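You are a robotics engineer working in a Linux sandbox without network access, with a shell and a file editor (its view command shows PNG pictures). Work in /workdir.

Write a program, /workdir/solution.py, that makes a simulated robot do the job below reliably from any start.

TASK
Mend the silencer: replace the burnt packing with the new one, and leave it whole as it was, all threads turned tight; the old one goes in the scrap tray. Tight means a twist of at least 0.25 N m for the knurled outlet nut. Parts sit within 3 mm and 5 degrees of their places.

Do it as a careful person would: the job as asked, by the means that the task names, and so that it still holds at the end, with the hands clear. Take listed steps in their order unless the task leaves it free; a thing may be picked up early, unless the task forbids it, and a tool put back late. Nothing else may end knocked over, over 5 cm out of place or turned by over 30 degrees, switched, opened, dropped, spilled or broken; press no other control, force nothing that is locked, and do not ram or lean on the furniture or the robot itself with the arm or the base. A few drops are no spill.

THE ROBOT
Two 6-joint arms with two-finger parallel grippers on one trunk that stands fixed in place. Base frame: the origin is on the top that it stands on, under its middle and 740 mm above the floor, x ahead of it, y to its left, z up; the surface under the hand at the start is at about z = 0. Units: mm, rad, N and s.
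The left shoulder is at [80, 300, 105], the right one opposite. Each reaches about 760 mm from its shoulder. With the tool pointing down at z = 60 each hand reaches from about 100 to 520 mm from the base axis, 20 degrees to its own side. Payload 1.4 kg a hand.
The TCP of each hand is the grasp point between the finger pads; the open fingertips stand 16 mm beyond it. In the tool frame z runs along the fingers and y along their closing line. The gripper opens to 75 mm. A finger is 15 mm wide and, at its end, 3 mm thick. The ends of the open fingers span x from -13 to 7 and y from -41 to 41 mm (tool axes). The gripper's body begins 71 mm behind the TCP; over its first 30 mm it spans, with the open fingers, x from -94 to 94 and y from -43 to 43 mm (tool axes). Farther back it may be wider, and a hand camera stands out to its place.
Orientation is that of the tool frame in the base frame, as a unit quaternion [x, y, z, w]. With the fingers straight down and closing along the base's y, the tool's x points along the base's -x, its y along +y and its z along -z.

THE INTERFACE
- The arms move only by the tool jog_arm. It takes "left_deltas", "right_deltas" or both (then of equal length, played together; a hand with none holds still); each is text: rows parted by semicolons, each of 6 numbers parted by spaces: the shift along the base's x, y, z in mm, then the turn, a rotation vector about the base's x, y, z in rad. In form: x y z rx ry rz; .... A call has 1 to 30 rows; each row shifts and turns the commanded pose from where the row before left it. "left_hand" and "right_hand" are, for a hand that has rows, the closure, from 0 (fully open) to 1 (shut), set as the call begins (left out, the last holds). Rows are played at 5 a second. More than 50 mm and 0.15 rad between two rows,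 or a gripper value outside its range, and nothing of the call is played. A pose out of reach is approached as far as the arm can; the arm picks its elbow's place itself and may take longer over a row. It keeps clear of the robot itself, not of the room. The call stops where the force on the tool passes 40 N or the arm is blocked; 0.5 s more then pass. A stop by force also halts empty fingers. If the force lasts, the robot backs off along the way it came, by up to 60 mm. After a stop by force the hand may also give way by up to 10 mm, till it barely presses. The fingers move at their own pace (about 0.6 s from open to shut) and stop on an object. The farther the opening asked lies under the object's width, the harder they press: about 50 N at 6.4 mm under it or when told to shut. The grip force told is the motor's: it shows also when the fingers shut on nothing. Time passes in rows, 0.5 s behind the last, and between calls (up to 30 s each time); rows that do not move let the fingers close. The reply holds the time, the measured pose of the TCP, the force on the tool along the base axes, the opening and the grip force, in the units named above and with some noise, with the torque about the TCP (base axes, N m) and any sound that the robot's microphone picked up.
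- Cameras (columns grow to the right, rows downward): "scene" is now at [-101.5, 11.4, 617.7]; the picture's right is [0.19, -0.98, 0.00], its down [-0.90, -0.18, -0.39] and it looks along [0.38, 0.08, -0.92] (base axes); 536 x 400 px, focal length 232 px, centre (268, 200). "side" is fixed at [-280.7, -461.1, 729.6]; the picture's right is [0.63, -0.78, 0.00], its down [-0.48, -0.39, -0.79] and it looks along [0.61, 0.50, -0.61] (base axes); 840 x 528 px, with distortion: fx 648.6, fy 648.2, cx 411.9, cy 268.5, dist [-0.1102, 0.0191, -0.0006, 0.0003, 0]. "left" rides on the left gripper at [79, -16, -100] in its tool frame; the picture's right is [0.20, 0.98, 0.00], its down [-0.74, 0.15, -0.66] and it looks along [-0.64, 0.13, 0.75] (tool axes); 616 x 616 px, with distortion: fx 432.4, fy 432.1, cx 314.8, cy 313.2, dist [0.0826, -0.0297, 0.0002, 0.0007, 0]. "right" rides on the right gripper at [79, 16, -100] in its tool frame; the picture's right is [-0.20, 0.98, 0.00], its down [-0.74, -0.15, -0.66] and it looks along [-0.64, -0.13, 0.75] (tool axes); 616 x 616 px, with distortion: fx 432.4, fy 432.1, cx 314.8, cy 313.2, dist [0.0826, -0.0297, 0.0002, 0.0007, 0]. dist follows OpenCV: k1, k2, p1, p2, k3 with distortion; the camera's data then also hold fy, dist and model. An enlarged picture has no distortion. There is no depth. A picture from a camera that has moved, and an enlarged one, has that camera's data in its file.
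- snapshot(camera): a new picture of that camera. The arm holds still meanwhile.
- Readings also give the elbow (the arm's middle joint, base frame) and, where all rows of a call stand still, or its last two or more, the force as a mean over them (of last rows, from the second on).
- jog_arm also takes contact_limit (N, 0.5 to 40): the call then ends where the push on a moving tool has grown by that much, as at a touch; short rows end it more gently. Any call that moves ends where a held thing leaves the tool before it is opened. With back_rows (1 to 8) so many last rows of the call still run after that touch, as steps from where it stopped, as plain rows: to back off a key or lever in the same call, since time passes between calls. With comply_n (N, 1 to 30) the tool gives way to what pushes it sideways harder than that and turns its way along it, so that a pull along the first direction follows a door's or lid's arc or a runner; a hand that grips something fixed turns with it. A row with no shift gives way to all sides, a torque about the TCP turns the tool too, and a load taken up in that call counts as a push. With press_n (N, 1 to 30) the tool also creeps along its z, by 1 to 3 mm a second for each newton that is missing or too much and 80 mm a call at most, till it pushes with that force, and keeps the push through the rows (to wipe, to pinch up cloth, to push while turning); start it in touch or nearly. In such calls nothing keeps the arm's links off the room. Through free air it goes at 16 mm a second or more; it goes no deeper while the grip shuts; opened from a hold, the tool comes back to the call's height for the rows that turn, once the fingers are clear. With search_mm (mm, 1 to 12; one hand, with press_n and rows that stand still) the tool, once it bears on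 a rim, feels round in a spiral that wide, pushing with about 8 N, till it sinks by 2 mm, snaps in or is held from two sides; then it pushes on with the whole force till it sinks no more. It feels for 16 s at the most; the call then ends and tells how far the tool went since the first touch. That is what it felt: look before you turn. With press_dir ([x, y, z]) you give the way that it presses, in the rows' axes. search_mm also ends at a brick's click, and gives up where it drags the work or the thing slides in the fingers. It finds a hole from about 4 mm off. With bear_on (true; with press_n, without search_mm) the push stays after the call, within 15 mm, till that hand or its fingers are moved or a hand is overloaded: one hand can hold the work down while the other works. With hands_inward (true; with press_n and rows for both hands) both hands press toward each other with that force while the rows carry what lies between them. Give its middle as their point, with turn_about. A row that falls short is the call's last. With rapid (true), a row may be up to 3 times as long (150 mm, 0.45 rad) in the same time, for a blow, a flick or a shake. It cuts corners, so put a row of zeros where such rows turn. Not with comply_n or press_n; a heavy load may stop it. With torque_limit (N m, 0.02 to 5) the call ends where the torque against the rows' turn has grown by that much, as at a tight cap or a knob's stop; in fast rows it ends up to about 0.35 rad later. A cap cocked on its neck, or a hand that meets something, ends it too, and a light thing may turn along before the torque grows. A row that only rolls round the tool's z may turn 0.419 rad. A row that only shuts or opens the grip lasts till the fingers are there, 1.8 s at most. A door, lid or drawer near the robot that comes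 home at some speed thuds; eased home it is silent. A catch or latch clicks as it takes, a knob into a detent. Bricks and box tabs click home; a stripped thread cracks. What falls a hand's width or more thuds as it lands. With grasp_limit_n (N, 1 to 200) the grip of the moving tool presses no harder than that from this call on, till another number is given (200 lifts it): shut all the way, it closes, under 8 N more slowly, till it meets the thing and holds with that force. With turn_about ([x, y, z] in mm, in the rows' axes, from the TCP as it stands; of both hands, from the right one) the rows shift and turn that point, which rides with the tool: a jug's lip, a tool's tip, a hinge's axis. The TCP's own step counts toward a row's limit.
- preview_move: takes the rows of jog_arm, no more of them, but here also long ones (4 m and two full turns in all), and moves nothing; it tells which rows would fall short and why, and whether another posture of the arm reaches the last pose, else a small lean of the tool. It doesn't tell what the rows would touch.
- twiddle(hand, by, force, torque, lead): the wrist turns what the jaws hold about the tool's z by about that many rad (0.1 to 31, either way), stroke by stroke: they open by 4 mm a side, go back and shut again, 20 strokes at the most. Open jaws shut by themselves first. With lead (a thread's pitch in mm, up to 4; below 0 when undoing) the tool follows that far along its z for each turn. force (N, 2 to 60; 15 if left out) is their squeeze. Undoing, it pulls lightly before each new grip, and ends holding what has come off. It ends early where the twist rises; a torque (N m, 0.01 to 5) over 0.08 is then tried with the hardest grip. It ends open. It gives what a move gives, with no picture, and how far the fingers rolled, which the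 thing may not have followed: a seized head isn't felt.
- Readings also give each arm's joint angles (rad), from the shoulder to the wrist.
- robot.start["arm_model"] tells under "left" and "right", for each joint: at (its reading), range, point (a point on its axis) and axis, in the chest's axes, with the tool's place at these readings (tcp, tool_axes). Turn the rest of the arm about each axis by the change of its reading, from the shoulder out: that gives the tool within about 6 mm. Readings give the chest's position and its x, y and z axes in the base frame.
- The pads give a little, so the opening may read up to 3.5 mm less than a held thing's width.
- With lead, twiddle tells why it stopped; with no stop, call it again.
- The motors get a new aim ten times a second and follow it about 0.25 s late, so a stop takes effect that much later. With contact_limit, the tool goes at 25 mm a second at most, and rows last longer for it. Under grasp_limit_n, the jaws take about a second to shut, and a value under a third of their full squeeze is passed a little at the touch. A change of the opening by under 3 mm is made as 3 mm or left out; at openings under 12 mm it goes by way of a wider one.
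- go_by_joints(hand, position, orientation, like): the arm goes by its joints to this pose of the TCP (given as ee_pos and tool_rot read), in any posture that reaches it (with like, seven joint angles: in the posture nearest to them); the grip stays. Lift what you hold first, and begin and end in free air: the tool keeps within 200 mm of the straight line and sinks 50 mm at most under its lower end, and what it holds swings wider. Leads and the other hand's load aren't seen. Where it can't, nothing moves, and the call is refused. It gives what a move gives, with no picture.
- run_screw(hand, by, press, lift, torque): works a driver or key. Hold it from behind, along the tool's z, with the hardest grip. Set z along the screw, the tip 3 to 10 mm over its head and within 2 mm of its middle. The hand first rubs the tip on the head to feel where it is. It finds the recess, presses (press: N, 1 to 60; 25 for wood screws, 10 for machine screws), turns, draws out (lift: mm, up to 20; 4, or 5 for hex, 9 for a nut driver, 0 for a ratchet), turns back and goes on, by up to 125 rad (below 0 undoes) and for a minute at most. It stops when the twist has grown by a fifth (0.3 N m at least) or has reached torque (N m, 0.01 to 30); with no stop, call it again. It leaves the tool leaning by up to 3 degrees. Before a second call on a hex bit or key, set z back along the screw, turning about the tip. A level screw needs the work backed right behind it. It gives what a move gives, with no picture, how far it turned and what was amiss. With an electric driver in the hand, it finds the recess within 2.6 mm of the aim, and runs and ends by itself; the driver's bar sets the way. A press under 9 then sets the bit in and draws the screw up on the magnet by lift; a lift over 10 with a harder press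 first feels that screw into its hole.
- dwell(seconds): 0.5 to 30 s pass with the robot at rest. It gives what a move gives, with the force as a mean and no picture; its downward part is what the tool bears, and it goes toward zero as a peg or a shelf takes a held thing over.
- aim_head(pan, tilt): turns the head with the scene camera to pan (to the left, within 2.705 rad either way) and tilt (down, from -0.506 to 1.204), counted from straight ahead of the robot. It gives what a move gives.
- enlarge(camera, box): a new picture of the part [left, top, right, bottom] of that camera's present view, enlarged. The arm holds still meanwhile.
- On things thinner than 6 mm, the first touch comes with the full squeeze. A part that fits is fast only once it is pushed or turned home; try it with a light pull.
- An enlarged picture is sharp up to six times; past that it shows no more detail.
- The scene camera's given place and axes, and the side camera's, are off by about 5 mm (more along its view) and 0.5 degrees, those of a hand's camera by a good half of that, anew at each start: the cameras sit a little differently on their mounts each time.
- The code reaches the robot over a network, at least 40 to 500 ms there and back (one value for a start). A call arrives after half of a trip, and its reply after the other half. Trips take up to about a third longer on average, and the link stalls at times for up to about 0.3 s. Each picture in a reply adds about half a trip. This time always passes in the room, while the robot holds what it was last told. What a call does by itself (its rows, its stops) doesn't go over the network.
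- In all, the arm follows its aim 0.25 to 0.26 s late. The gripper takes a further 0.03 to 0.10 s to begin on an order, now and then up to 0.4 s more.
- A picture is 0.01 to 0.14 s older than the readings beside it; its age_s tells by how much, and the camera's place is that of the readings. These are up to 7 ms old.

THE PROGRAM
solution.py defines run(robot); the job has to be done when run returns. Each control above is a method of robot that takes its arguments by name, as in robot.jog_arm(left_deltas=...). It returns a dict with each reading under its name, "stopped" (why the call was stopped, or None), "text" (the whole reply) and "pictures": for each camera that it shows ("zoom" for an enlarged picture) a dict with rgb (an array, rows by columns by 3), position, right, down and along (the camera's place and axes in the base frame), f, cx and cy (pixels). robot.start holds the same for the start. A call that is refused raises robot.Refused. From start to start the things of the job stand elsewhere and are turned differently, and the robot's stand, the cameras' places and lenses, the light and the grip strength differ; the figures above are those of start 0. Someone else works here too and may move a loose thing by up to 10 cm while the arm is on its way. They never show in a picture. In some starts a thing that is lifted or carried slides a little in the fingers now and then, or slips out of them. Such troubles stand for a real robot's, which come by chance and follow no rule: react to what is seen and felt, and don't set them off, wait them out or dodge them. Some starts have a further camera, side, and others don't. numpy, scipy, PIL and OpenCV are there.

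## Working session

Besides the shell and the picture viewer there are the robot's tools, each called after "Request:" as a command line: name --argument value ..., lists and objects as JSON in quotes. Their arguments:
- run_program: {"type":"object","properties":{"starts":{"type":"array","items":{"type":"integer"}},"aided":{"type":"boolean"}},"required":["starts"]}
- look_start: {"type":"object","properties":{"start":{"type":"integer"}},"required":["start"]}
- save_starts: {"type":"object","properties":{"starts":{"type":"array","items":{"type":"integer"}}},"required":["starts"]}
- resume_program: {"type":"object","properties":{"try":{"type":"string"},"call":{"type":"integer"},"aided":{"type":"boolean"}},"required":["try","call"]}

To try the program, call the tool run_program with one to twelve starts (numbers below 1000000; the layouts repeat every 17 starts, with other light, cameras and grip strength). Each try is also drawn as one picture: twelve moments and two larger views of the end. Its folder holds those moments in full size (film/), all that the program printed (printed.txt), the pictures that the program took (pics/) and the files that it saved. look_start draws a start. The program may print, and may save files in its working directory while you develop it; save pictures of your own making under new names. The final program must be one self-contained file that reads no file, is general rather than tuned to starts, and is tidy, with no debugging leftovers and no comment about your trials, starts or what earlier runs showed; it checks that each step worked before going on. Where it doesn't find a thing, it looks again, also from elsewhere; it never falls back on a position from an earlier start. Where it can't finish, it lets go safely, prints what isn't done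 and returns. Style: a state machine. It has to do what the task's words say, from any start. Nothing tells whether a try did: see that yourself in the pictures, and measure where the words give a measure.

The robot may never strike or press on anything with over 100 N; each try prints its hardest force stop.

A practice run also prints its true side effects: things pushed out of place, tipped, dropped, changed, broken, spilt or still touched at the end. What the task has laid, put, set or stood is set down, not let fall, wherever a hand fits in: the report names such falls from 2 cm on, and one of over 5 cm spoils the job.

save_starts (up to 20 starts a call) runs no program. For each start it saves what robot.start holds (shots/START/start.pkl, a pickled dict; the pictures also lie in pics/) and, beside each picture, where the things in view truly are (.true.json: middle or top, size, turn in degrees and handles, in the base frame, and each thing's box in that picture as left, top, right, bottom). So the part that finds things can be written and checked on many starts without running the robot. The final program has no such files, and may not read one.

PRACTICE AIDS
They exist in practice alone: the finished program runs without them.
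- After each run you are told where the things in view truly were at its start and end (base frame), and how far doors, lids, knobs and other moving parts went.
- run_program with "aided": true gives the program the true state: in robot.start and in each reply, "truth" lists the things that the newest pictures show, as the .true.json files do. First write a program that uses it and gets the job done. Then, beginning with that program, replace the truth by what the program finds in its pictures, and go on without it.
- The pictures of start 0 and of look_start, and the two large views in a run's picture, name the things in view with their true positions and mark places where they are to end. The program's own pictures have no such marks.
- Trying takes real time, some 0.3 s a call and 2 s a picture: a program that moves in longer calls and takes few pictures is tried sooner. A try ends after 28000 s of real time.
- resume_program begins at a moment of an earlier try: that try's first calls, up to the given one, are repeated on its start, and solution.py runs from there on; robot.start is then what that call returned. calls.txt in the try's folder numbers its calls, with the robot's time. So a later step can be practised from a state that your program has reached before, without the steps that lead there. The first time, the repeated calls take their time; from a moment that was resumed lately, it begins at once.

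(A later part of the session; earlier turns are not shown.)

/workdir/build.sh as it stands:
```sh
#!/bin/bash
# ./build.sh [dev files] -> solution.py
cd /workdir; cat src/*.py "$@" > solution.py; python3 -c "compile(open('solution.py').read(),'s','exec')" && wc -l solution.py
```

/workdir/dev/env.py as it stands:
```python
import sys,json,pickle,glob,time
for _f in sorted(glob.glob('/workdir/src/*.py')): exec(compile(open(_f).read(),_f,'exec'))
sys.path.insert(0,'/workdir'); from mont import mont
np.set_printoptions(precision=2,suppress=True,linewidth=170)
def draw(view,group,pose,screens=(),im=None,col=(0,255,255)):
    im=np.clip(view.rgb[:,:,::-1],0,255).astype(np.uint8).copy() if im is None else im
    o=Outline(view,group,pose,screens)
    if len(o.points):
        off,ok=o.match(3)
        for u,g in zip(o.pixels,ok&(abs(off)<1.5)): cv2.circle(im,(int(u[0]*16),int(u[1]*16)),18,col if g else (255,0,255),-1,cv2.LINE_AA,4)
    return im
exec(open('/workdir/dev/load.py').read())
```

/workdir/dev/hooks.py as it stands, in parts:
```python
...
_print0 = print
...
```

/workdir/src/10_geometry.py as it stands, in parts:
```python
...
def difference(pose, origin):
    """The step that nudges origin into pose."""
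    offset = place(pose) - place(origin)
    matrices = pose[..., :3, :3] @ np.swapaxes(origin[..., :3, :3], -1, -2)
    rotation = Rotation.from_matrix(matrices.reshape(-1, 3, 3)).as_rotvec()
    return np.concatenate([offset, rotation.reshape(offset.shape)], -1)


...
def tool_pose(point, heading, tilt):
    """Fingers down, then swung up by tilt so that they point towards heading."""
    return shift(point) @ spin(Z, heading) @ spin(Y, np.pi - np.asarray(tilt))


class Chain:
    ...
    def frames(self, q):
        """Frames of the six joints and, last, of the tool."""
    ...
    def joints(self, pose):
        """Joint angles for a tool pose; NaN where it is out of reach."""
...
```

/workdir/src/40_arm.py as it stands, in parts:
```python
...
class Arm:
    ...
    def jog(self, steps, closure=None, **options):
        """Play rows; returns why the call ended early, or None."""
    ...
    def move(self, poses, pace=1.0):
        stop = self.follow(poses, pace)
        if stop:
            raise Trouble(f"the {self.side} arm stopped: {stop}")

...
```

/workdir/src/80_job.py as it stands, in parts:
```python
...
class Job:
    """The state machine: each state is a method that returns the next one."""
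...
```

```bash
cd /workdir && ls runs dev && cut -c1-260 runs/013_start2/trace.txt | sed -n 1,90p
```

```text
dev:
ba.py
base.py
base2.py
cal.py
cam.py
e1.py
e2.py
e3.py
e4.py
e5.py
e6.py
env.py
fing.py
fing2.py
fit0.py
hooks.py
imp.py
kin.py
load.py
s1.py
x1.py

runs:
002_start0
003_start2
004_start2
005_start2
006_start2
007_start2
008_start0
008_start10
008_start7
008_start8
009_start10
009_start11
009_start15
009_start3
010_start10
010_start11
011_start2
011_start4
012_start2
012_start4
013_start2
013_start4
  0   0.0    fit Gri learn_mount<__init__<__init__ s0.96 n90 at [ 1.6 -0.6 -1. ] tilt 0.2 d [ 1.6 -0.6 -1.  -0.2  0.   0.1] 
  0   0.0    fit Gri learn_mount<__init__<__init__ s0.97 n90 at [-0.6  2.7 -1.1] tilt 0.2 d [-0.6  2.7 -1.1  0.1 -0.1 -0.1] 
  0   0.0 == survey
  1   3.5 l travel<rest<survey n13 d [-218.3  190.3  127.8]   p [178.9 486.1 229.7] lag [-0.2 -0.9  0.3  0.1 -0.2  0.4] F [1.7 0.2 1.4] Tz 0.04 w 75.0 
  2   6.9 r travel<rest<survey n13 d [-218.6 -190.1  113. ]   p [ 179.3 -486.3  230.1] lag [-0.6  1.3 -0.1 -0.1 -0.1 -0.1] F [ 0.5 -0.3  0.6] Tz -0.02 w 75.0 
  5   8.2    fit Fix find_fixture<survey<run s0.88 n328 at [287.9 -54.   14.2] tilt 0.1 d  
  5   8.2    fit Fix find_fixture<survey<run s0.88 n328 at [288.  -54.   14.1] tilt 0.1 d [-6.   0.9 14.1  0.   0.   0. ] 
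  6   8.2    fit Tra find_tray<survey<run s0.81 n64 at [304.7 202.9  -0. ] tilt 0.0 d  
  7   8.2    fit new find_part<survey<run s0.85 n78 at [ 261.9 -220.4   25.4] tilt 89.3 d  new[258, -215, 25]/90
  7   8.2 == choose
  7   8.2 == unscrew_nut
  8  16.7 r open<reach_for<unscrew_nut n1 d [0. 0. 0.] c0.22  p [ 179.2 -486.3  229.9] lag [-0.5  1.3  0.1 -0.2 -0.2 -0.1] F [-0.2 -0.4  0.1] Tz 0.01 w 58.9 
  9  21.9 r travel<reach_for<unscrew_nut n22 d [109.9 426.4 -55. ]   p [288.9 -62.5 173.4] lag [-0.3  1.2 -1.2 -0.2  0.   0.4] F [3.6 1.3 2.7] Tz 0.03 w 58.9 
 10  21.9    fit Fix look<sight<reach_for s0.78 n145 at [288.4 -43.5  -5.6] tilt 0.1 d [-5.5 11.3 -5.6  0.1 -0.   2.4] 
 10  21.9    fit nut sight<reach_for<unscrew_nut s0.71 n80 at [294.4 -54.9 124.5] tilt 0.2 d [ 0.5 -0.   0.1  0.1 -0.2 -0. ] nut[290, -50, 124]/0
 11  24.2 r reach<reach_for<unscrew_nut n3 d [ -4.6  12.2 -14.8]   p [289.6 -60.7 163.7] lag [-0.1  0.7 -1.  -0.1  0.   0.2] F [-1.8 -2.4 -2.5] Tz -0.02 w 58.9 
 12  24.2    fit Fix look<sight<reach_for s0.84 n185 at [294.1 -54.7   0.4] tilt 0.0 d [ 0.2  0.2  0.4  0.   0.  -0. ] 
 12  24.2    fit nut sight<reach_for<unscrew_nut s0.72 n80 at [294.4 -54.7 124.1] tilt 0.4 d [-0.1  0.1 -0.3  0.1 -0.2 -0. ] nut[290, -50, 124]/0
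 13  26.2 r reach<reach_for<unscrew_nut n3 d [  2.6   2.1 -17.5]   p [291.9 -58.4 146.7] lag [ 0.   0.3 -1.9 -0.   0.1  0.1] F [0.  1.  1.2] Tz 0.02 w 58.9 
 14  26.2    fit Fix look<sight<reach_for s0.87 n190 at [294.1 -55.1   0.2] tilt 0.1 d [ 0.2 -0.3  0.2  0.   0.1  0. ] 
 14  26.2    fit nut sight<reach_for<unscrew_nut s0.69 n80 at [294.3 -54.9 123.9] tilt 0.5 d [-0.  -0.2 -0.2  0.  -0.1 -0. ] nut[290, -50, 124]/0
 15  27.9 r reach<reach_for<unscrew_nut n2 d [  1.5   0.8 -12.7]   p [293.1 -57.7 132.7] lag [ 0.1  0.4 -0.8  0.   0.1 -0. ] F [1.3 0.6 0.3] Tz 0.02 w 58.9 
 16  28.9 r reach<reach_for<unscrew_nut n1 d [-0.1  1.3  1.5]   p [292.8 -57.5 132.7] lag [ 0.3  1.5  0.7  0.2  0.  -0.1] F [-1.3 -0.7 -1.1] Tz -0.01 w 58.9 
 17  29.9 r reach<reach_for<unscrew_nut n1 d [0.2 1.1 1.5]   p [293.7 -55.6 134.7] lag [-0.3  0.7  0.3  0.1  0.1 -0.1] F [ 0.8 -0.4 -0.2] Tz 0.04 w 58.9 
 18  33.5 r unscrew_nut<run<run n14 d [-1.7  1.5  0. ]   p [291.7 -51.8 134.4] lag [ 1.  -0.9  0.6 -0.2 -0.3 -0.2] F [ 0.5 -0.3 -0.4] Tz 0.00 w 58.9 
 19  35.7 r shut<close_on<unscrew_nut n2 d [0. 0. 0.] c1.00 {'grasp_limit_n': 25} p [290.7 -55.6 135. ] lag [ 1.9  3.   0.1  0.9 -0.3  0. ] F [0.8 0.1 1.3] Tz 0.07 w 39.7 
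 20  41.7 r unscrew_nut<run<run n26 d [ 3.  -0.9  0.4]   p [295.4 -58.9 135.5] lag [-0.5  3.8  0.1  0.8  0.4  0.6] F [-2.1 -2.1 -0.2] Tz -0.04 w 39.1 
 21  43.1 r unscrew_nut<run<run n3 d [-0.  -0.1  8. ]   p [295.3 -58.9 136. ] lag [-0.5  3.8  7.7  1.1  0.   0.6] F [-1.7 -3.6 -4.5] Tz -0.04 w 39.1 
 22  44.2 r unscrew_nut<run<run n2 d [ 0.   0.1 -8. ]   p [295.3 -58.8 135.6] lag [-0.4  3.7 -0.   1.   0.2  0.6] F [2.4 1.8 3.1] Tz -0.04 w 39.1 
 23  45.4 r open<unscrew_nut<run n1 d [0. 0. 0.] c0.22  p [296.  -58.  135.7] lag [-1.1  2.9 -0.1  0.7  0.4  0.6] F [0.9 1.8 2.1] Tz -0.04 w 59.2 
 24  45.4    fit Fix look<sight<unscrew_nut s0.80 n171 at [293.  -52.6   0.2] tilt 0.3 d [-0.9  2.3  0.2  0.3 -0.   0.1] 
 24  45.4    fit nut sight<unscrew_nut<run s0.66 n80 at [293.6 -55.1 125.3] tilt 0.6 d [-0.8 -0.2  0.8  0.1 -0.1  0. ] nut[290, -50, 125]/0
 25  52.1 r unscrew_nut<run<run n26 d [-4.6  0.7  1.2]   p [291.  -53.1 135.7] lag [ 1.6  0.4  0.6  0.2 -0.3  0. ] F [-1.  -1.8 -0.4] Tz 0.04 w 59.2 
 26  54.2 r shut<close_on<unscrew_nut n2 d [0. 0. 0.] c1.00 {'grasp_limit_n': 25} p [290.  -54.8 135.7] lag [ 2.6  2.1  0.7  0.5 -0.3  0. ] F [-0.3  0.1 -0.3] Tz 0.04 w 40.0 
 27  60.3 r unscrew_nut<run<run n26 d [4.  0.2 0.4]   p [296.  -60.4 136.3] lag [-1.1  5.3  0.7  0.8  0.4  0.8] F [2.6 1.8 3.7] Tz -0.09 w 40.0 
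 28  61.7 r unscrew_nut<run<run n3 d [-0.1 -0.1  8. ]   p [296.1 -60.4 136.6] lag [-1.3  5.4  8.4  1.3  0.1  0.6] F [-1.  -2.3 -5.3] Tz -0.05 w 40.0 
 29  62.9 r unscrew_nut<run<run n2 d [ 0.1  0.1 -8. ]   p [296.2 -60.3 136.3] lag [-1.3  5.3  0.7  1.3  0.1  0.6] F [1.1 1.2 1.2] Tz -0.01 w 40.0 
 30  64.1 r open<unscrew_nut<run n1 d [0. 0. 0.] c0.22  p [295.7 -58.8 135.5] lag [-0.8  3.7  1.4  0.6  0.5  0.6] F [0.1 0.3 1.3] Tz 0.01 w 58.9 
 31  64.1    fit Fix look<sight<unscrew_nut s0.84 n169 at [293.7 -54.8  -0. ] tilt 0.1 d [-0.3  0.  -0.   0.  -0.1  0. ] 
 31  64.1    fit nut sight<unscrew_nut<run s0.68 n80 at [293.7 -55.3 125.8] tilt 0.7 d [ 0.2 -0.2 -0.1  0.1 -0.   0. ] nut[290, -50, 126]/0
 32  70.7 r unscrew_nut<run<run n26 d [-4.1 -0.3  0.1]   p [291.  -53.1 135.5] lag [ 1.6  0.4  1.3  0.2 -0.3  0.1] F [-1.8 -1.4 -1. ] Tz 0.03 w 58.9 
 33  72.9 r shut<close_on<unscrew_nut n2 d [0. 0. 0.] c1.00 {'grasp_limit_n': 25} p [290.6 -55.1 134.7] lag [ 2.   2.4  2.2  0.5 -0.4 -0. ] F [0.7 0.4 0.1] Tz 0.00 w 40.3 
 34  78.9 r unscrew_nut<run<run n26 d [3.9 0.2 0.4]   p [296.1 -59.6 135.2] lag [-1.2  4.6  2.3  1.1  0.5  1.1] F [-1.3 -0.9  0.6] Tz -0.03 w 40.0 
 35  80.3 r unscrew_nut<run<run n3 d [-0.1 -0.1  8. ]   p [296.1 -59.6 135.7] lag [-1.2  4.5  9.7  1.5  0.2  0.9] F [-1.  -1.7 -5. ] Tz -0.04 w 40.0 
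 36  81.5 r unscrew_nut<run<run n2 d [ 0.1  0.1 -8. ]   p [296.1 -59.5 135.4] lag [-1.2  4.5  2.1  1.4  0.3  1. ] F [3.6 2.5 3.3] Tz -0.05 w 40.0 
 37  82.7 r open<unscrew_nut<run n1 d [0. 0. 0.] c0.22  p [294.8 -57.3 134.9] lag [0.1 2.3 2.5 0.4 0.  0.5] F [ 0.6  0.4 -0.3] Tz -0.03 w 59.2 
 38  82.7    fit Fix look<sight<unscrew_nut s0.82 n168 at [294.2 -54.8   0. ] tilt 0.0 d [ 0.3  0.1  0.  -0.  -0.   0. ] 
 38  82.7    fit nut sight<unscrew_nut<run s0.66 n80 at [294.2 -55.4 126.6] tilt 0.7 d [ 0.4 -0.1  0.3 -0.  -0.  -0. ] nut[290, -50, 126]/0
 39  89.3 r unscrew_nut<run<run n26 d [-3.9 -0.2  0.5]   p [291.8 -52.1 136. ] lag [ 0.8 -0.6  1.6 -0.2 -0.3 -0.3] F [0.7 0.8 1.3] Tz 0.03 w 59.2 
 40  91.5 r shut<close_on<unscrew_nut n2 d [0. 0. 0.] c1.00 {'grasp_limit_n': 25} p [290.3 -55.2 135.2] lag [ 2.3  2.5  2.4  0.5 -0.3 -0. ] F [0.  0.7 0.7] Tz 0.00 w 39.4 
 41  97.5 r unscrew_nut<run<run n26 d [4.  0.3 0.4]   p [296.3 -60.5 136.1] lag [-1.4  5.5  2.2  1.1  0.5  1.1] F [ 0.6 -1.5  0.3] Tz -0.06 w 39.4 
 42  98.9 r unscrew_nut<run<run n3 d [-0.1 -0.1  8. ]   p [296.4 -60.5 136.6] lag [-1.6  5.5  9.7  1.4  0.1  0.9] F [ 0.  -2.4 -4.9] Tz -0.05 w 39.4 
 43 100.0 r unscrew_nut<run<run n2 d [ 0.1  0.1 -8. ]   p [296.4 -60.6 136.4] lag [-1.5  5.5  1.9  1.2  0.4  0.7] F [4.4 4.9 3. ] Tz -0.07 w 39.4 
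 44 101.2 r open<unscrew_nut<run n1 d [0. 0. 0.] c0.22  p [296.4 -57.3 136. ] lag [-1.5  2.2  2.2  0.6  0.6  0.5] F [1.6 0.8 0.5] Tz 0.00 w 59.2 
 45 101.2    fit Fix look<sight<unscrew_nut s0.80 n168 at [293.8 -54.7   0. ] tilt 0.0 d [-0.2  0.1  0.  -0.  -0.   0. ] 
 45 101.2    fit nut sight<unscrew_nut<run s0.66 n80 at [293.9 -55.5 127.2] tilt 0.7 d [-0.2 -0.   0.1 -0.  -0.  -0. ] nut[290, -50, 127]/0
 46 108.0 r unscrew_nut<run<run n26 d [-4.  -0.2  0.3]   p [291.6 -52.8 136.1] lag [ 1.   0.1  2.2  0.1 -0.2  0.1] F [-1.2 -0.3  0.2] Tz 0.02 w 59.2 
 47 110.2 r shut<close_on<unscrew_nut n2 d [0. 0. 0.] c1.00 {'grasp_limit_n': 25} p [290.  -54.7 135.8] lag [ 2.6  2.   2.5  0.5 -0.3 -0.1] F [1.  1.2 0.6] Tz 0.03 w 39.7 
 48 116.2 r unscrew_nut<run<run n26 d [4.  0.3 0.4]   p [296.2 -60.2 136.3] lag [-1.3  5.1  2.5  0.9  0.4  1.1] F [ 1.2 -2.1  0.3] Tz -0.08 w 39.7 
 49 117.6 r unscrew_nut<run<run n3 d [-0.1 -0.1  8. ]   p [296.3 -60.2 136.9] lag [-1.5  5.2 10.   1.5  0.1  0.9] F [-0.7 -2.6 -5.4] Tz 0.00 w 39.7 
 50 119.2 r unscrew_nut<run<run n2 d [ 0.1  0.1 -8. ]   p [296.3 -60.1 136.7] lag [-1.4  5.   2.2  1.   0.4  0.5] F [ 1.  -0.2  1.7] Tz -0.01 w 39.4 
 51 120.4 r open<unscrew_nut<run n1 d [0. 0. 0.] c0.22  p [296.  -58.6 136.6] lag [-1.1  3.5  2.2  0.9  0.5  0.3] F [2.2 0.6 1.8] Tz 0.05 w 58.6 
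 52 120.4    fit Fix look<sight<unscrew_nut s0.82 n167 at [293.6 -54.7   0.1] tilt 0.0 d [-0.3  0.1  0.1 -0.  -0.   0. ] 
 52 120.4    fit nut sight<unscrew_nut<run s0.68 n80 at [293.8 -55.5 127.9] tilt 0.7 d [-0.1 -0.1  0.2 -0.1 -0.  -0. ] nut[290, -50, 127]/0
 53 127.1 r unscrew_nut<run<run n26 d [-4.1 -0.2  0.4]   p [291.6 -52.7 136.4] lag [ 1.  -0.1  2.6 -0.  -0.3 -0.4] F [ 0.7  0.1 -0.5] Tz 0.00 w 58.6 
 54 129.2 r shut<close_on<unscrew_nut n2 d [0. 0. 0.] c1.00 {'grasp_limit_n': 25} p [290.9 -55.  135.3] lag [ 1.7  2.2  3.7  0.6 -0.2  0. ] F [ 0.5 -0.1 -0.2] Tz 0.05 w 40.0 
 55 135.2 r unscrew_nut<run<run n26 d [3.9 0.3 0.4]   p [296.3 -59.4 135.9] lag [-1.4  4.4  3.7  0.7  0.5  1.1] F [ 0.4 -0.2  0.6] Tz -0.07 w 40.0 
 56 136.6 r unscrew_nut<run<run n3 d [-0.1 -0.1  8. ]   p [296.3 -59.4 136.5] lag [-1.5  4.3 11.1  1.2  0.   0.6] F [-1.7 -3.  -5.9] Tz -0.03 w 40.0 
 57 137.8 r unscrew_nut<run<run n2 d [ 0.1  0.1 -8. ]   p [296.4 -59.4 136.1] lag [-1.5  4.4  3.5  1.   0.3  0.7] F [1.9 2.9 2.3] Tz -0.07 w 40.0 
 58 138.9 r open<unscrew_nut<run n1 d [0. 0. 0.] c0.22  p [295.7 -58.2 135. ] lag [-0.8  3.1  4.6  0.9  0.3  0.4] F [1.4 0.9 1.4] Tz 0.02 w 59.2 
 59 138.9    fit Fix look<sight<unscrew_nut s0.82 n169 at [294.1 -54.9   0. ] tilt 0.0 d [ 0.1 -0.   0.  -0.  -0.   0. ] 
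 59 138.9    fit nut sight<unscrew_nut<run s0.68 n80 at [294.1 -55.7 128.5] tilt 0.7 d [ 0.2 -0.2  0.1 -0.1 -0.  -0. ] nut[290, -50, 128]/0
 60 145.6 r unscrew_nut<run<run n26 d [-3.9 -0.3  0.2]   p [290.8 -52.8 135.2] lag [ 1.8  0.   4.4  0.2 -0.2 -0.1] F [-0.1  0.   1. ] Tz 0.01 w 59.2 
 61 147.8 r shut<close_on<unscrew_nut n2 d [0. 0. 0.] c1.00 {'grasp_limit_n': 25} p [290.4 -54.9 135.6] lag [ 2.2  2.2  4.   0.8 -0.3 -0.2] F [ 0.  -0.4 -0.4] Tz 0.00 w 40.0 
 62 153.8 r unscrew_nut<run<run n26 d [3.9 0.3 0.4]   p [296.4 -60.4 136.4] lag [-1.5  5.4  3.8  1.   0.5  0.9] F [0.5 0.4 0.5] Tz -0.11 w 40.0 
 63 155.2 r unscrew_nut<run<run n3 d [-0.1 -0.1  8. ]   p [296.4 -60.4 137. ] lag [-1.6  5.3 11.3  1.5  0.1  0.9] F [-2.1 -3.3 -7. ] Tz -0.08 w 40.0 
 64 156.3 r unscrew_nut<run<run n2 d [ 0.1  0.1 -8. ]   p [296.3 -60.2 136.7] lag [-1.4  5.2  3.5  1.2  0.4  0.8] F [3.3 1.6 2.4] Tz -0.06 w 39.7 
 65 157.5 r open<unscrew_nut<run n1 d [0. 0. 0.] c0.22  p [294.5 -58.1 135.5] lag [0.4 3.1 4.7 0.6 0.  0.6] F [1.4 1.5 0.2] Tz -0.04 w 58.9 
 66 157.5    fit Fix look<sight<unscrew_nut s0.79 n167 at [294.  -54.8   0. ] tilt 0.0 d [-0.  0.  0. -0. -0.  0.] 
 66 157.5    fit nut sight<unscrew_nut<run s0.68 n80 at [294.1 -55.7 129.1] tilt 0.8 d [-0.   0.  -0.  -0.1 -0.1 -0. ] nut[290, -50, 128]/0
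 67 164.2 r unscrew_nut<run<run n26 d [-4.  -0.3  0.2]   p [291.3 -53.1 135.7] lag [ 1.3  0.3  4.5  0.1 -0.1  0.1] F [-0.1 -0.4  0.5] Tz 0.04 w 58.9 
 68 166.3 r shut<close_on<unscrew_nut n2 d [0. 0. 0.] c1.00 {'grasp_limit_n': 25} p [291.  -55.4 135.6] lag [ 1.6  2.7  4.6  0.5 -0.4 -0.2] F [-0.8  0.2 -0.1] Tz -0.02 w 39.4 
 69 172.3 r unscrew_nut<run<run n26 d [3.9 0.3 0.4]   p [296.2 -60.3 136.6] lag [-1.4  5.3  4.1  0.8  0.5  1. ] F [-0.9 -2.3 -0.3] Tz -0.02 w 39.1 
 70 173.7 r unscrew_nut<run<run n3 d [-0.1 -0.1  8. ]   p [296.3 -60.4 136.9] lag [-1.5  5.3 11.8  1.2  0.1  0.9] F [-2.5 -4.2 -5. ] Tz -0.03 w 39.1 
 71 174.9 r unscrew_nut<run<run n2 d [ 0.1  0.1 -8. ]   p [296.3 -60.3 136.8] lag [-1.5  5.3  3.9  1.2  0.2  0.9] F [2.3 1.9 1.6] Tz -0.01 w 39.1 
 72 176.1 r open<unscrew_nut<run n1 d [0. 0. 0.] c0.22  p [296.  -58.2 136.8] lag [-1.1  3.1  3.9  0.9  0.3  0.3] F [1.4 1.1 1.9] Tz 0.00 w 59.2 
 73 176.1    fit Fix look<sight<unscrew_nut s0.81 n167 at [294.1 -54.9   0. ] tilt 0.0 d [ 0.1 -0.   0.   0.  -0.   0. ] 
 73 176.1    fit nut sight<unscrew_nut<run s0.66 n80 at [294.2 -55.8 129.7] tilt 0.8 d [ 0.2 -0.1  0.1 -0.1 -0.1 -0. ] nut[290, -50, 129]/0
 74 182.7 r unscrew_nut<run<run n26 d [-3.9 -0.3  0.3]   p [291.3 -53.  137.1] lag [ 1.3  0.2  3.6 -0.   0.1  0. ] F [2.5 2.4 1.7] Tz 0.00 w 59.2 
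 75 184.9 r shut<close_on<unscrew_nut n2 d [0. 0. 0.] c1.00 {'grasp_limit_n': 25} p [290.6 -55.1 136.7] lag [ 2.   2.4  4.1  0.5 -0.3 -0.1] F [-0.3 -0.9  0.2] Tz -0.04 w 40.0 
```

View /workdir/start0/pics/000_side.png

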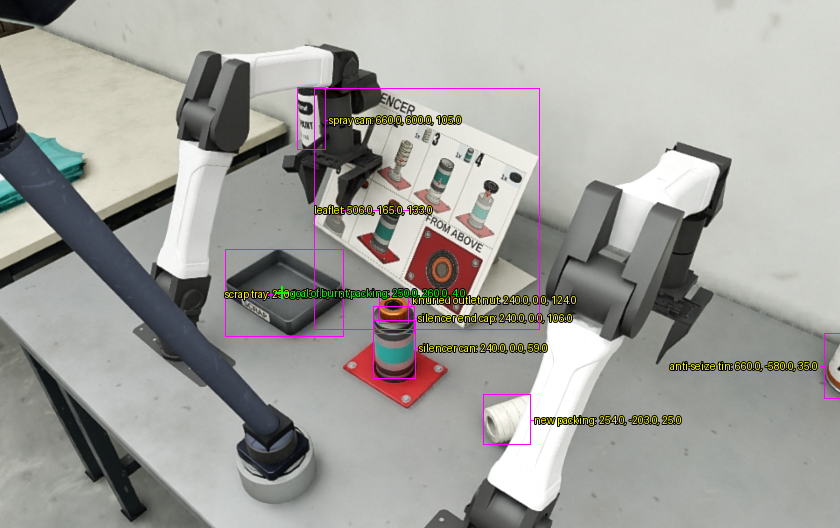

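```bash
cd /workdir && cut -c1-230 runs/013_start2/trace.txt | sed -n 91,130p; echo; grep -v fit runs/013_start4/trace.txt | cut -c1-200 | sed -n '1,22p;50,90p'
```

```text
 76 190.9 r unscrew_nut<run<run n26 d [3.9 0.3 0.4]   p [296.3 -60.2 137. ] lag [-1.4  5.2  4.3  0.9  0.6  0.7] F [-0.1 -1.   0.2] Tz -0.05 w 40.0 
 77 192.2 r unscrew_nut<run<run n3 d [-0.1 -0.1  8. ]   p [296.3 -60.5 137.7] lag [-1.5  5.4 11.6  1.4  0.2  0.5] F [-1.3 -2.3 -7.9] Tz -0.06 w 40.0 
 78 193.4 r unscrew_nut<run<run n2 d [ 0.1  0.1 -8. ]   p [296.4 -60.4 137.2] lag [-1.5  5.4  4.1  1.1  0.3  0.5] F [1.6 0.9 2.7] Tz -0.02 w 40.0 
 79 194.4 r open<unscrew_nut<run n1 d [0. 0. 0.] c0.22  p [295.5 -59.3 137.2] lag [-0.6  4.3  4.1  0.8  0.1  0.4] F [-0.2  0.4 -0.2] Tz -0.03 w 58.9 
 80 194.4    fit Fix look<sight<unscrew_nut s0.85 n170 at [293.9 -55.   -0.1] tilt 0.0 d [-0.1 -0.1 -0.1 -0.  -0.   0. ] 
 80 194.4    fit nut sight<unscrew_nut<run s0.68 n80 at [294.2 -55.9 130. ] tilt 0.8 d [-0.  -0.1 -0.2 -0.2  0.1 -0. ] nut[290, -50, 129]/0
 81 201.1 r unscrew_nut<run<run n26 d [-4.  -0.3 -0.1]   p [292.3 -52.8 135.4] lag [ 0.3  0.1  5.7 -0.1 -0.2 -0. ] F [0.4 0.8 0.8] Tz 0.05 w 58.9 
 82 203.3 r shut<close_on<unscrew_nut n2 d [0. 0. 0.] c1.00 {'grasp_limit_n': 25} p [290.5 -55.3 135.5] lag [ 2.1  2.6  5.6  0.7 -0.5  0.1] F [-1.3 -0.6 -0.5] Tz -0.04 w 40.3 
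 83 209.2 r unscrew_nut<run<run n26 d [3.9 0.3 0.4]   p [296.5 -60.5 136.3] lag [-1.7  5.4  5.3  1.2  0.5  1. ] F [ 0.  -0.8  1.4] Tz -0.05 w 40.3 
 84 210.6 r unscrew_nut<run<run n3 d [-0.1 -0.1  8. ]   p [296.6 -60.4 137.1] lag [-1.7  5.4 12.6  1.8 -0.   0.9] F [-1.5 -3.9 -6.1] Tz -0.07 w 40.3 
 85 211.8 r unscrew_nut<run<run n2 d [ 0.1  0.1 -8. ]   p [296.7 -60.6 136.9] lag [-1.9  5.5  4.8  1.5  0.2  0.9] F [4.1 4.5 3.2] Tz -0.07 w 40.3 
 86 213.0 r open<unscrew_nut<run n1 d [0. 0. 0.] c0.22  p [296.6 -58.4 135.9] lag [-1.8  3.3  5.7  0.6  0.6  0.4] F [1.  0.3 1. ] Tz -0.01 w 58.3 
 87 213.0    fit Fix look<sight<unscrew_nut s0.83 n168 at [293.9 -54.7   0. ] tilt 0.0 d [-0.1  0.1  0.  -0.  -0.   0. ] 
 87 213.0    fit nut sight<unscrew_nut<run s0.68 n80 at [294.1 -55.7 130.6] tilt 0.8 d [-0.1  0.1  0.1 -0.1  0.  -0. ] nut[290, -50, 130]/0
 88 219.7 r unscrew_nut<run<run n26 d [-4.  -0.2  0.3]   p [291.1 -53.4 136.1] lag [ 1.5  0.6  5.6  0.1 -0.2 -0.2] F [-0.2 -1.   0. ] Tz -0.02 w 58.3 
 89 221.8 r shut<close_on<unscrew_nut n2 d [0. 0. 0.] c1.00 {'grasp_limit_n': 25} p [290.4 -55.4 135.6] lag [ 2.2  2.6  6.1  0.7 -0.3 -0.2] F [ 0.5  0.8 -0.2] Tz -0.02 w 39.4 
 90 227.8 r unscrew_nut<run<run n26 d [3.9 0.3 0.4]   p [296.4 -60.4 136.3] lag [-1.6  5.3  6.   1.   0.5  1.1] F [-1.3 -1.9 -1. ] Tz -0.05 w 39.4 
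 91 229.2 r unscrew_nut<run<run n3 d [-0.1 -0.1  8. ]   p [296.4 -60.4 136.9] lag [-1.6  5.3 13.4  1.4  0.1  0.9] F [-2.3 -2.3 -5.1] Tz -0.05 w 39.4 
 92 230.4 r unscrew_nut<run<run n2 d [ 0.1  0.1 -8. ]   p [296.4 -60.2 136.6] lag [-1.5  5.2  5.8  1.3  0.2  1. ] F [3.  1.3 1.8] Tz -0.08 w 39.4 
 93 231.5 r open<unscrew_nut<run n1 d [0. 0. 0.] c0.22  p [295.6 -58.3 135.7] lag [-0.7  3.2  6.6  0.6  0.2  0.5] F [-0.3 -0.4  0. ] Tz -0.02 w 59.2 
 94 231.5    fit Fix look<sight<unscrew_nut s0.82 n168 at [294.  -54.9  -0.1] tilt 0.0 d [ 0.  -0.  -0.1 -0.  -0.   0. ] 
 94 231.5    fit nut sight<unscrew_nut<run s0.66 n80 at [294.1 -55.7 130.9] tilt 0.8 d [ 0.   0.  -0.2 -0.   0.1 -0. ] nut[290, -50, 130]/0
 95 238.2 r unscrew_nut<run<run n26 d [-3.9 -0.3 -0.1]   p [291.3 -52.9 135.3] lag [ 1.2  0.1  6.7 -0.  -0.1 -0.1] F [1.3 1.7 0.7] Tz 0.00 w 59.2 
 96 240.4 r shut<close_on<unscrew_nut n2 d [0. 0. 0.] c1.00 {'grasp_limit_n': 25} p [290.8 -55.3 136. ] lag [ 1.7  2.5  6.   0.4 -0.2 -0.2] F [-0.8 -0.4 -0.3] Tz 0.02 w 40.0 
 97 246.4 r unscrew_nut<run<run n26 d [3.9 0.3 0.4]   p [296.  -60.1 136.1] lag [-1.2  5.   6.5  0.8  0.4  0.6] F [ 0.1 -1.4  0.7] Tz -0.01 w 40.0 
 98 247.8 r unscrew_nut<run<run n3 d [-0.1 -0.1  8. ]   p [295.8 -58.7 144. ] lag [-1.   3.6  6.5  0.4  0.3  0.4] F [ 0.7 -0.7 -0.9] Tz 0.01 w 40.0 
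 99 249.2 r reach<lift_out<unscrew_nut n3 d [-0.1 -0.1 13.9]   p [296.  -57.9 157.8] lag [-1.2  2.8  6.7  0.2  0.4  0.3] F [-1.4 -1.9 -1.4] Tz -0.01 w 40.0 
100 249.2    fit nut measure_grip<look<lift_out s0.81 n72 at [293.5 -52.7 151.9] tilt 1.5 d [-0.8  2.1  4.2  1.6  0.4  0. ] nut[289, -48, 152]/1
100 249.2    fit Fix look<lift_out<unscrew_nut s0.77 n172 at [294.2 -54.8   0. ] tilt 0.0 d [ 0.3  0.   0.  -0.   0.   0. ] 
101 251.0 r reach<lift_out<unscrew_nut n1 d [ 1.1 -2.2  1.5]   p [296.1 -58.7 159.8] lag [-0.3  1.4  6.3  0.3  0.3  0.1] F [-3.2 -4.1 -4. ] Tz 0.02 w 40.0 
102 251.0    fit nut measure_grip<look<lift_out s0.83 n72 at [293.5 -53.8 154. ] tilt 1.4 d [-0.  -0.3  0.2 -0.  -0.1 -0. ] nut[289, -48, 154]/1
102 251.0    fit Fix look<lift_out<unscrew_nut s0.76 n173 at [294.9 -55.7  -0.3] tilt 0.0 d [ 0.9 -0.9 -0.3  0.   0.  -0.1] 
102 251.0 Traceback (most recent call last):
  File "solution.py", line 1482, in run
    try: _run0(robot)
         ~~~~~^^^^^^^
  File "solution.py", line 1421, in run
    Job(robot).run()
    ~~~~~~~~~~~~~~^^
  File "solution.py", line 1336, in run

  0   0.0 == survey
  1   3.4 l travel<rest<survey n13 d [-218.2  190.2  119.5]   p [179.8 484.9 229.5] lag [-0.8  0.2  0.5  0.1 -0.2  0.2] F [0.1 0.9 1. ] Tz 0.02 w 75.0 
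  2   6.7 r travel<rest<survey n13 d [-218.4 -189.7  113.1]   p [ 178.7 -485.   230.4] lag [ 0.3 -0.1 -0.4  0.1  0.  -0.1] F [ 1.  -0.2  2.1] Tz 0.04 w 75.0 
  7   7.9 == choose
  7   7.9 == unscrew_nut
  8  15.5 r open<reach_for<unscrew_nut n1 d [0. 0. 0.] c0.22  p [ 178.9 -485.1  229.7] lag [ 0.1 -0.   0.3 -0.1 -0.  -0.1] F [ 0.5 -0.5 -1.1] Tz 0.02 w 59.1 
  9  20.3 r travel<reach_for<unscrew_nut n20 d [105.5 383.5 -55.3]   p [ 284.2 -104.8  173.6] lag [ 0.3  0.6 -0.8 -0.1 -0.1  0.2] F [-0.1  0.7  0.2] Tz -0.01 w 59.1 
 11  22.1 r reach<reach_for<unscrew_nut n2 d [  1.5   7.  -15.2]   p [ 285.4 -104.7  164.4] lag [ 0.5  0.8 -1.3 -0.1  0.2  0.2] F [1.7 0.5 2.2] Tz 0.00 w 59.1 
 13  23.8 r reach<reach_for<unscrew_nut n3 d [  1.5   0.6 -18.6]   p [ 286.5 -103.6  144.5] lag [ 0.4  0.7 -0.2  0.3  0.2  0.2] F [0.  1.1 0.4] Tz -0.02 w 59.1 
 15  25.2 r reach<reach_for<unscrew_nut n2 d [  1.    0.3 -10.7]   p [ 287.7 -102.6  134. ] lag [ 0.1  0.3 -0.5  0.4  0.2  0.2] F [-0.2  0.6 -0.7] Tz -0.01 w 59.1 
 16  28.7 r unscrew_nut<run<run n14 d [-0.7  1.4  1.2]   p [ 286.9 -101.2  132.4] lag [ 0.4  0.3  1.  -0.  -0.2  0.1] F [-3.3 -2.3 -3.5] Tz -0.04 w 59.1 
 17  30.9 r shut<close_on<unscrew_nut n2 d [0. 0. 0.] c1.00 {'grasp_limit_n': 25} p [ 285.8 -102.1  133.1] lag [ 1.5  1.2  0.3  0.2 -0.4 -0.1] F [0.8 0.  0.1] Tz 0.01 w 40.0 
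 18  37.2 r unscrew_nut<run<run n28 d [ 0.8 -0.6 -1.6]   p [ 287.7 -100.6  134.6] lag [ 0.8 -1.6 -0.6 -0.2 -0.3  0.9] F [-0.8 -1.2  0.2] Tz -0.08 w 38.9 
 19  38.5 r unscrew_nut<run<run n3 d [-0. -0.  8.]   p [ 287.4 -101.1  135. ] lag [ 1.1 -1.2  7.  -0.  -0.5  0.3] F [-3.4 -2.5 -7.2] Tz -0.10 w 39.1 
 20  39.5 r unscrew_nut<run<run n2 d [ 0.  0. -8.]   p [ 287.9 -100.6  134.7] lag [ 0.6 -1.6 -0.7 -0.2 -0.3  0.4] F [1.6 2.5 2.2] Tz -0.05 w 38.9 
 21  40.6 r open<unscrew_nut<run n1 d [0. 0. 0.] c0.22  p [ 288.8 -101.1  134.8] lag [-0.4 -1.1 -0.8 -0.2 -0.2  0.2] F [1.  0.7 1.2] Tz -0.02 w 58.9 
 23  47.4 r unscrew_nut<run<run n28 d [-1.1  0.6  3.3]   p [287.2 -99.6 133.9] lag [ 0.1 -1.3  0.7 -0.1 -0.1 -0.2] F [ 0.9 -0.1  1.9] Tz 0.03 w 58.9 
 24  49.6 r shut<close_on<unscrew_nut n2 d [0. 0. 0.] c1.00 {'grasp_limit_n': 25} p [ 286.7 -102.2  134.1] lag [ 0.6  1.3  0.6  0.3 -0.2  0.1] F [2.6 1.1 1.6] Tz 0.00 w 39.8 
 25  55.8 r unscrew_nut<run<run n28 d [ 0.8  0.1 -1.6]   p [ 287.8 -102.6  135.1] lag [ 0.6  0.3  0.1  0.1 -0.2  0.6] F [0.9 1.  1.5] Tz -0.05 w 40.0 
 26  57.1 r unscrew_nut<run<run n3 d [-0. -0.  8.]   p [ 287.5 -103.1  135.7] lag [ 0.9  0.9  7.6  0.6 -0.6  0.4] F [-2.1 -2.3 -6.2] Tz -0.04 w 40.0 
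 27  58.1 r unscrew_nut<run<run n2 d [ 0.  0. -8.]   p [ 287.8 -102.5  135.2] lag [ 0.6  0.2  0.   0.1 -0.3  0.4] F [2.  0.8 2. ] Tz -0.07 w 40.0 
 28  59.2 r open<unscrew_nut<run n1 d [0. 0. 0.] c0.22  p [ 288.  -103.   135.2] lag [ 0.4  0.7  0.1  0.2 -0.4  0.2] F [-1.7 -1.7 -1.2] Tz -0.01 w 59.1 
 61 149.5 r unscrew_nut<run<run n3 d [-0. -0.  8.]   p [ 288.7 -104.6  137.6] lag [-0.3  2.4  6.8  0.8 -0.4  0.6] F [-1.8 -3.9 -8.7] Tz -0.07 w 39.6 
 62 150.5 r unscrew_nut<run<run n2 d [ 0.  0. -8.]   p [ 288.9 -104.   137.4] lag [-0.5  1.8 -0.9  0.5 -0.2  0.6] F [3.5 1.6 3.2] Tz 0.01 w 39.6 
 63 151.5 r open<unscrew_nut<run n1 d [0. 0. 0.] c0.22  p [ 288.9 -104.2  137. ] lag [-0.5  2.  -0.5  0.5 -0.2  0.5] F [1.5 1.2 1.1] Tz -0.07 w 58.4 
 65 158.3 r unscrew_nut<run<run n28 d [-0.8 -0.7  2. ]   p [ 288.  -100.   136.1] lag [-0.6 -0.9  0.1  0.  -0.   0.2] F [1.1 0.6 0.3] Tz 0.03 w 58.4 
 66 160.3 r shut<close_on<unscrew_nut n2 d [0. 0. 0.] c1.00 {'grasp_limit_n': 25} p [ 286.7 -102.   136.3] lag [ 0.7  1.1 -0.1  0.2 -0.2  0.1] F [-0.2  0.5  0.8] Tz -0.01 w 40.0 
 67 166.6 r unscrew_nut<run<run n28 d [ 0.8  0.8 -1.6]   p [ 288.7 -104.1  137.7] lag [-0.4  1.9 -0.9  0.2 -0.   1. ] F [2.4 0.9 1.9] Tz -0.11 w 40.0 
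 68 167.8 r unscrew_nut<run<run n3 d [-0. -0.  8.]   p [ 288.5 -104.3  138.1] lag [-0.1  2.1  6.7  0.7 -0.5  0.8] F [-1.6 -3.3 -7. ] Tz -0.04 w 40.0 
 69 168.9 r unscrew_nut<run<run n2 d [ 0.  0. -8.]   p [ 288.9 -103.9  137.9] lag [-0.5  1.7 -1.   0.4 -0.3  0.8] F [3.8 2.  2.9] Tz -0.05 w 40.0 
 70 169.9 r open<unscrew_nut<run n1 d [0. 0. 0.] c0.22  p [ 288.8 -102.7  135.7] lag [-0.4  0.5  1.2  0.5 -0.2  0.4] F [1.5 1.6 1.2] Tz 0.02 w 59.1 
 72 176.7 r unscrew_nut<run<run n28 d [-0.8 -0.8  2.6]   p [ 286.8 -100.8  136.8] lag [ 0.5 -0.1  0.4  0.1 -0.2  0.1] F [-0.2 -0.1 -2.1] Tz 0.02 w 59.1 
 73 178.9 r shut<close_on<unscrew_nut n2 d [0. 0. 0.] c1.00 {'grasp_limit_n': 25} p [ 286.2 -101.8  138.1] lag [ 1.1  0.9 -0.9  0.2 -0.2  0.1] F [-1.7 -0.6  0.5] Tz 0.03 w 39.1 
 74 185.1 r unscrew_nut<run<run n28 d [ 0.8  0.8 -1.6]   p [ 289.2 -104.8  139.2] lag [-0.8  2.6 -1.3  0.6  0.2  0.9] F [1.4 1.2 2.6] Tz -0.05 w 39.1 
 75 186.4 r unscrew_nut<run<run n3 d [-0. -0.  8.]   p [ 289.1 -105.1  139.6] lag [-0.7  2.9  6.3  1.1 -0.3  0.9] F [-2.2 -3.8 -5.9] Tz -0.03 w 39.1 
 76 187.5 r unscrew_nut<run<run n2 d [ 0.  0. -8.]   p [ 289.2 -104.7  139.3] lag [-0.8  2.5 -1.4  0.9  0.1  0.8] F [2.7 1.  2.9] Tz -0.07 w 39.1 
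 77 188.6 r open<unscrew_nut<run n1 d [0. 0. 0.] c0.22  p [ 288.6 -104.8  138.7] lag [-0.2  2.6 -0.9  0.4 -0.   0.6] F [0.9 1.1 0.9] Tz -0.03 w 59.1 
 79 195.3 r unscrew_nut<run<run n28 d [-0.8 -0.8  2.1]   p [ 286.4 -100.5  137.2] lag [ 0.9 -0.5  0.4  0.2 -0.2  0.1] F [-2.6 -2.4 -2.3] Tz 0.06 w 59.1 
 80 197.3 r shut<close_on<unscrew_nut n2 d [0. 0. 0.] c1.00 {'grasp_limit_n': 25} p [ 286.3 -102.2  137.8] lag [ 1.   1.3 -0.2  0.2 -0.2  0.2] F [-0.2  1.1  0.4] Tz -0.01 w 40.0 
 81 203.6 r unscrew_nut<run<run n28 d [ 0.8  0.8 -1.6]   p [ 288.8 -104.   139. ] lag [-0.4  1.8 -0.7  0.6 -0.   1.1] F [1.4 0.9 1.2] Tz -0.09 w 40.0 
 82 204.8 r unscrew_nut<run<run n3 d [-0. -0.  8.]   p [ 288.6 -104.4  139.5] lag [-0.2  2.2  6.9  1.  -0.5  0.9] F [-1.5 -1.7 -6.3] Tz 0.01 w 40.0 
 83 205.9 r unscrew_nut<run<run n2 d [ 0.  0. -8.]   p [ 288.7 -104.   139.1] lag [-0.3  1.8 -0.8  0.6 -0.   0.8] F [2.4 2.  2.3] Tz -0.01 w 40.0 
 84 206.9 r open<unscrew_nut<run n1 d [0. 0. 0.] c0.22  p [ 288.7 -103.8  138.9] lag [-0.3  1.6 -0.6  0.5 -0.2  0.6] F [-0.3  0.1 -0.1] Tz -0.03 w 59.1 
 86 213.7 r unscrew_nut<run<run n28 d [-0.8 -0.8  2.2]   p [ 286.6 -101.2  138.3] lag [ 0.7  0.3 -0.1  0.1 -0.2 -0. ] F [-0.6 -0.1  0.1] Tz 0.03 w 59.1 
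 87 215.8 r shut<close_on<unscrew_nut n2 d [0. 0. 0.] c1.00 {'grasp_limit_n': 25} p [ 286.5 -102.   139.3] lag [ 0.8  1.1 -1.1  0.2 -0.2  0.2] F [-1.2 -0.4  0.1] Tz -0.02 w 39.8 
 88 222.0 r unscrew_nut<run<run n28 d [ 0.8  0.8 -1.6]   p [ 289.1 -104.2  140.3] lag [-0.7  2.  -1.5  0.3 -0.2  0.7] F [-0.6 -1.2 -0.5] Tz -0.01 w 39.8 
 89 223.3 r unscrew_nut<run<run n3 d [-0. -0.  8.]   p [ 288.6 -103.5  147.5] lag [-0.2  1.3 -0.7  0.4 -0.1  0.4] F [-1.  -0.5 -2.2] Tz 0.01 w 39.8 
 90 224.5 r reach<lift_out<unscrew_nut n3 d [-0.1 -0.1 12.2]   p [ 288.8 -103.5  159.5] lag [-0.4  1.2 -0.4  0.3 -0.   0.4] F [-2.5 -0.5 -1. ] Tz 0.02 w 39.8 
 92 225.9 r reach<lift_out<unscrew_nut n1 d [ 0.8 -1.2 -0.3]   p [ 289.  -103.6  160.6] lag [ 0.1  0.2 -1.8 -0.1 -0.   0.5] F [1.2 1.5 0.6] Tz 0.01 w 39.8 
 93 225.9 Traceback (most recent call last):
  File "solution.py", line 1482, in run
    try: _run0(robot)
         ~~~~~^^^^^^^
  File "solution.py", line 1421, in run
    Job(robot).run()
    ~~~~~~~~~~~~~~^^
  File "solution.py", line 1336, in run
    state = state()
  File "solution.py", line 1394, in unscrew_nut
    hands.put(arm, next(self.planner.parking(arm, nut)))
    ~~~~~~~~~^^^^^^^^^^^^^^^^^^^^^^^^^^^^^^^^^^^^^^^^^^^
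  File "solution.py", line 1298, in put
    self.travel(arm, shift(Z * berth.lift) @ tools[0, merit.argmax()])
```

```bash
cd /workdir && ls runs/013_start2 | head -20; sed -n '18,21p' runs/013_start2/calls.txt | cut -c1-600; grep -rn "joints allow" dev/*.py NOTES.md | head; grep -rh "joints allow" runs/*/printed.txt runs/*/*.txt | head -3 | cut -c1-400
```

```text
calls.txt
film
film.png
job_007.pkl
job_crash.pkl
o000.jpg
o005.jpg
o006.jpg
o007.jpg
o010.jpg
o012.jpg
o014.jpg
o024.jpg
o031.jpg
o038.jpg
o045.jpg
o052.jpg
o059.jpg
o066.jpg
o073.jpg
18 33.5 s jog_arm
19 35.7 s jog_arm
20 41.7 s jog_arm
21 43.1 s jog_arm
dev/base.py:22:        s.extra=[l for l in r['text'].split('\n') if not l.startswith(('clock','left_','right_','chest','head','truth')) and 'joints allow' not in l]
dev/hooks.py:24:    extra = [l for l in r['text'].split('\n') if not l.startswith(('clock', 'left_', 'right_', 'chest', 'head', 'truth')) and 'joints allow' not in l]
left joints allow a turn about the tool's z of: [1.92, -2.269]
head pan, tilt: [0.201, 0.798] ['stopped', 'text', 'clock', 'left_ee_pos', 'left_tool_rot', 'left_contact_force', 'left_torque', 'left_width', 'left_gripper_force', 'left_joint angles', 'left_elbow', 'left hand out of reach, approached as far as the arm can', 'right_ee_pos', 'right_tool_rot', 'right_contact_force', 'right_torque', 'right_width', 'right_gripper_force', 'right_joint angles', 'right_
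['stopped', 'text', 'clock', 'left_ee_pos', 'left_tool_rot', 'left_contact_force', 'left_mean force', 'left_torque', 'left_width', 'left_gripper_force', 'left_joint angles', 'left_elbow', 'right_ee_pos', 'right_tool_rot', 'right_contact_force', 'right_mean force', 'right_torque', 'right_width', 'right_gripper_force', 'right_joint angles', 'right_elbow', "right joints allow a turn about the tool's 
```

```bash
cd /workdir && cat /tmp/t7.py; cat dev/load.py; cat dev/x1.py; cat /tmp/t6.py
```

```text
exec(open('/workdir/dev/env.py').read())
for run in sys.argv[1:]:
    J=_load(f'runs/{run}/job_crash.pkl',None);S=J.scene;P=J.planner
    a=[a for a in S.arms if a.part][0]
    b=next(P.parking(a,a.part));print(place(b.pose),inverse(a.grip)[:3])
    tools,m=P.stances(a,a.part,b,a.grip[None]);print(m)
    t=tools[0,m.argmax()];print(a.room(a.joints(t),a.part.opening,S.obstacles()))
    goal=shift(Z*b.lift)@t
    q=np.linspace(a.joints(a.pose),a.joints(goal),20);print(q[[0,-1]],P.gaps(a,q))
    for s in S.obstacles(): print(type(s[0]).__name__,np.min(a.room(q,a.width,[s]),1))

def _load(path, robot):
    import pickle
    class U(pickle.Unpickler):
        def persistent_load(self, i): return robot if i == 'robot' else globals()[i[2:]]
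    return U(open(path, 'rb')).load()
def _run0(robot):
    J=Job(robot); a=J.scene.arms[1]; rng=np.random.default_rng(0)
    for name,base in (('down',tool_pose([290,-100,160],0.7,0.2)),('tilt',tool_pose([290,-100,200],0.7,0.8))):
        a.move(a.frames(np.linspace(a.joints(a.pose),a.joints(base),20))[-1])
        for n,size in ((1,1.5),(4,1.5),(10,1.5),(4,0.6),(6,8)):
            L=[];D=[]
            for k in range(7):
                tgt=nudged(base,np.r_[rng.normal(0,size,3),0,0,0]); st=difference(tgt,a.aim)
                w=np.diff(1-np.cos(np.linspace(0,np.pi,n+1)))/2
                a.jog(w[:,None]*st); L.append(difference(a.aim,a.reading)*_K)
                if k<2:
                    p=a.reading; a.jog(np.zeros((5,6))); D.append(difference(a.reading,p)[:3])
            L=np.array(L); _print0(name,n,size,'mean',L.mean(0),'sd',L.std(0),'creep',np.abs(D).max(0))
# offline planning test on the true layouts
exec(open('/workdir/dev/env.py').read())
class FR: pass
for s in map(int,sys.argv[1:]):
    r=FR();r.start=pickle.load(open(f'shots/{s}/start.pkl','rb'));T={}
    for f in glob.glob(f'shots/{s}/pics/*.true.json'):
        for o in json.load(open(f))['things']:
            if 'centre' in o: T[o['name']]=o
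    J=Job(r);S=J.scene;P=J.planner
    print(s,[a.belief.mean[15:18] for a in S.arms])
    S.fixture=shift(np.array(T['silencer can']['centre'])*[1,1,0]);S.tray=shift(np.array(T['scrap tray']['centre'])*[1,1,0])
    for p in S.parts:p.pose=S.seat(p)
    S.new.pose=shift(T['new packing']['centre'])@spin(Z,(T['new packing']['yaw']+90)*DEG)@spin(Y,np.pi/2)
    c=Clutter.__new__(Clutter);L=T['leaflet'];loc=apply(inverse(shift(np.array(L['centre'])*[1,1,0])@spin(Z,L['yaw']*DEG)),GRID)
    c.field=box_distance(loc,0,np.array([210,96,1000]))-5;c.bare=(c.field>0)&(GRID[...,0]>150)&(abs(GRID[...,1])<520);S.clutter=c
    t=time.time();a,sw=P.stroke(S.nut);print('  stroke',a.side,len(sw),'tilt %.0f'%(axis_angle(sw[0][:3,2],-Z)/DEG),'%.1fs'%(time.time()-t))
    b=next(P.parking(a,S.nut));S.nut.pose,S.nut.where=b.pose,TABLE
    for part,bf in ((S.can,lambda a:P.parking(a,S.can)),(S.old,lambda a:P.in_tray(S.old)),(S.new,lambda a:[P.seat(S.new)]),(S.can,lambda a:[P.seat(S.can)]),(S.nut,lambda a:[P.seat(S.nut)])):
        t=time.time();ch=P.grasp(part,P.berth_of(part),bf)
        if ch is None: print('  ',part.name,'NONE');part.pose,part.where=S.seat(part),FIXTURE;continue
        a,tool,grip,b=ch;g=inverse(grip);tl,m=P.stances(a,part,b,grip[None]);q2=a.joints(tl[0,m.argmax()])
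        print('  ',part.name[:5],a.side[0],'t%.0f h%.0f'%(np.arctan2(g[0,2],-g[2,2])/DEG,g[2,3]),'sw/roll',a.joints(tool)[4:],'->',place(b.pose)[:2],q2[4:],'%.1fs'%(time.time()-t))
        part.pose,part.where=b.pose,b.where
```

```bash
cd /workdir && cat > dev/x2.py <<'E'
def _run0(robot):
    J=Job(robot); a=J.scene.arms[1]
    base=tool_pose([290,-200,180],0.3,0.6)
    a.move(a.frames(np.linspace(a.joints(a.pose),a.joints(base),20))[-1])
    for step in ([0,0,.04,0,0,0],[0,0,.14,0,0,0],[0,0,-.16,0,0,0],[0,0,0,0,0,.0004],[0,0,0,0,0,.0014],[0,0,0,0,0,-.00004]):
        p=a.reading
        for k in range(5): a.jog(np.tile(step,(30,1)))
        _print0(step,np.array(step)*150*_K,difference(a.reading,p)*_K)
    p=a.reading
    for k in range(10): a.jog(np.tile([0,0,0.04,0,0,0.05*(-1)**k],(15,1)))
    _print0('with turn',difference(a.reading,p)*_K)
E
./build.sh dev/hooks.py dev/x2.py
```

```text
1526 solution.py
```

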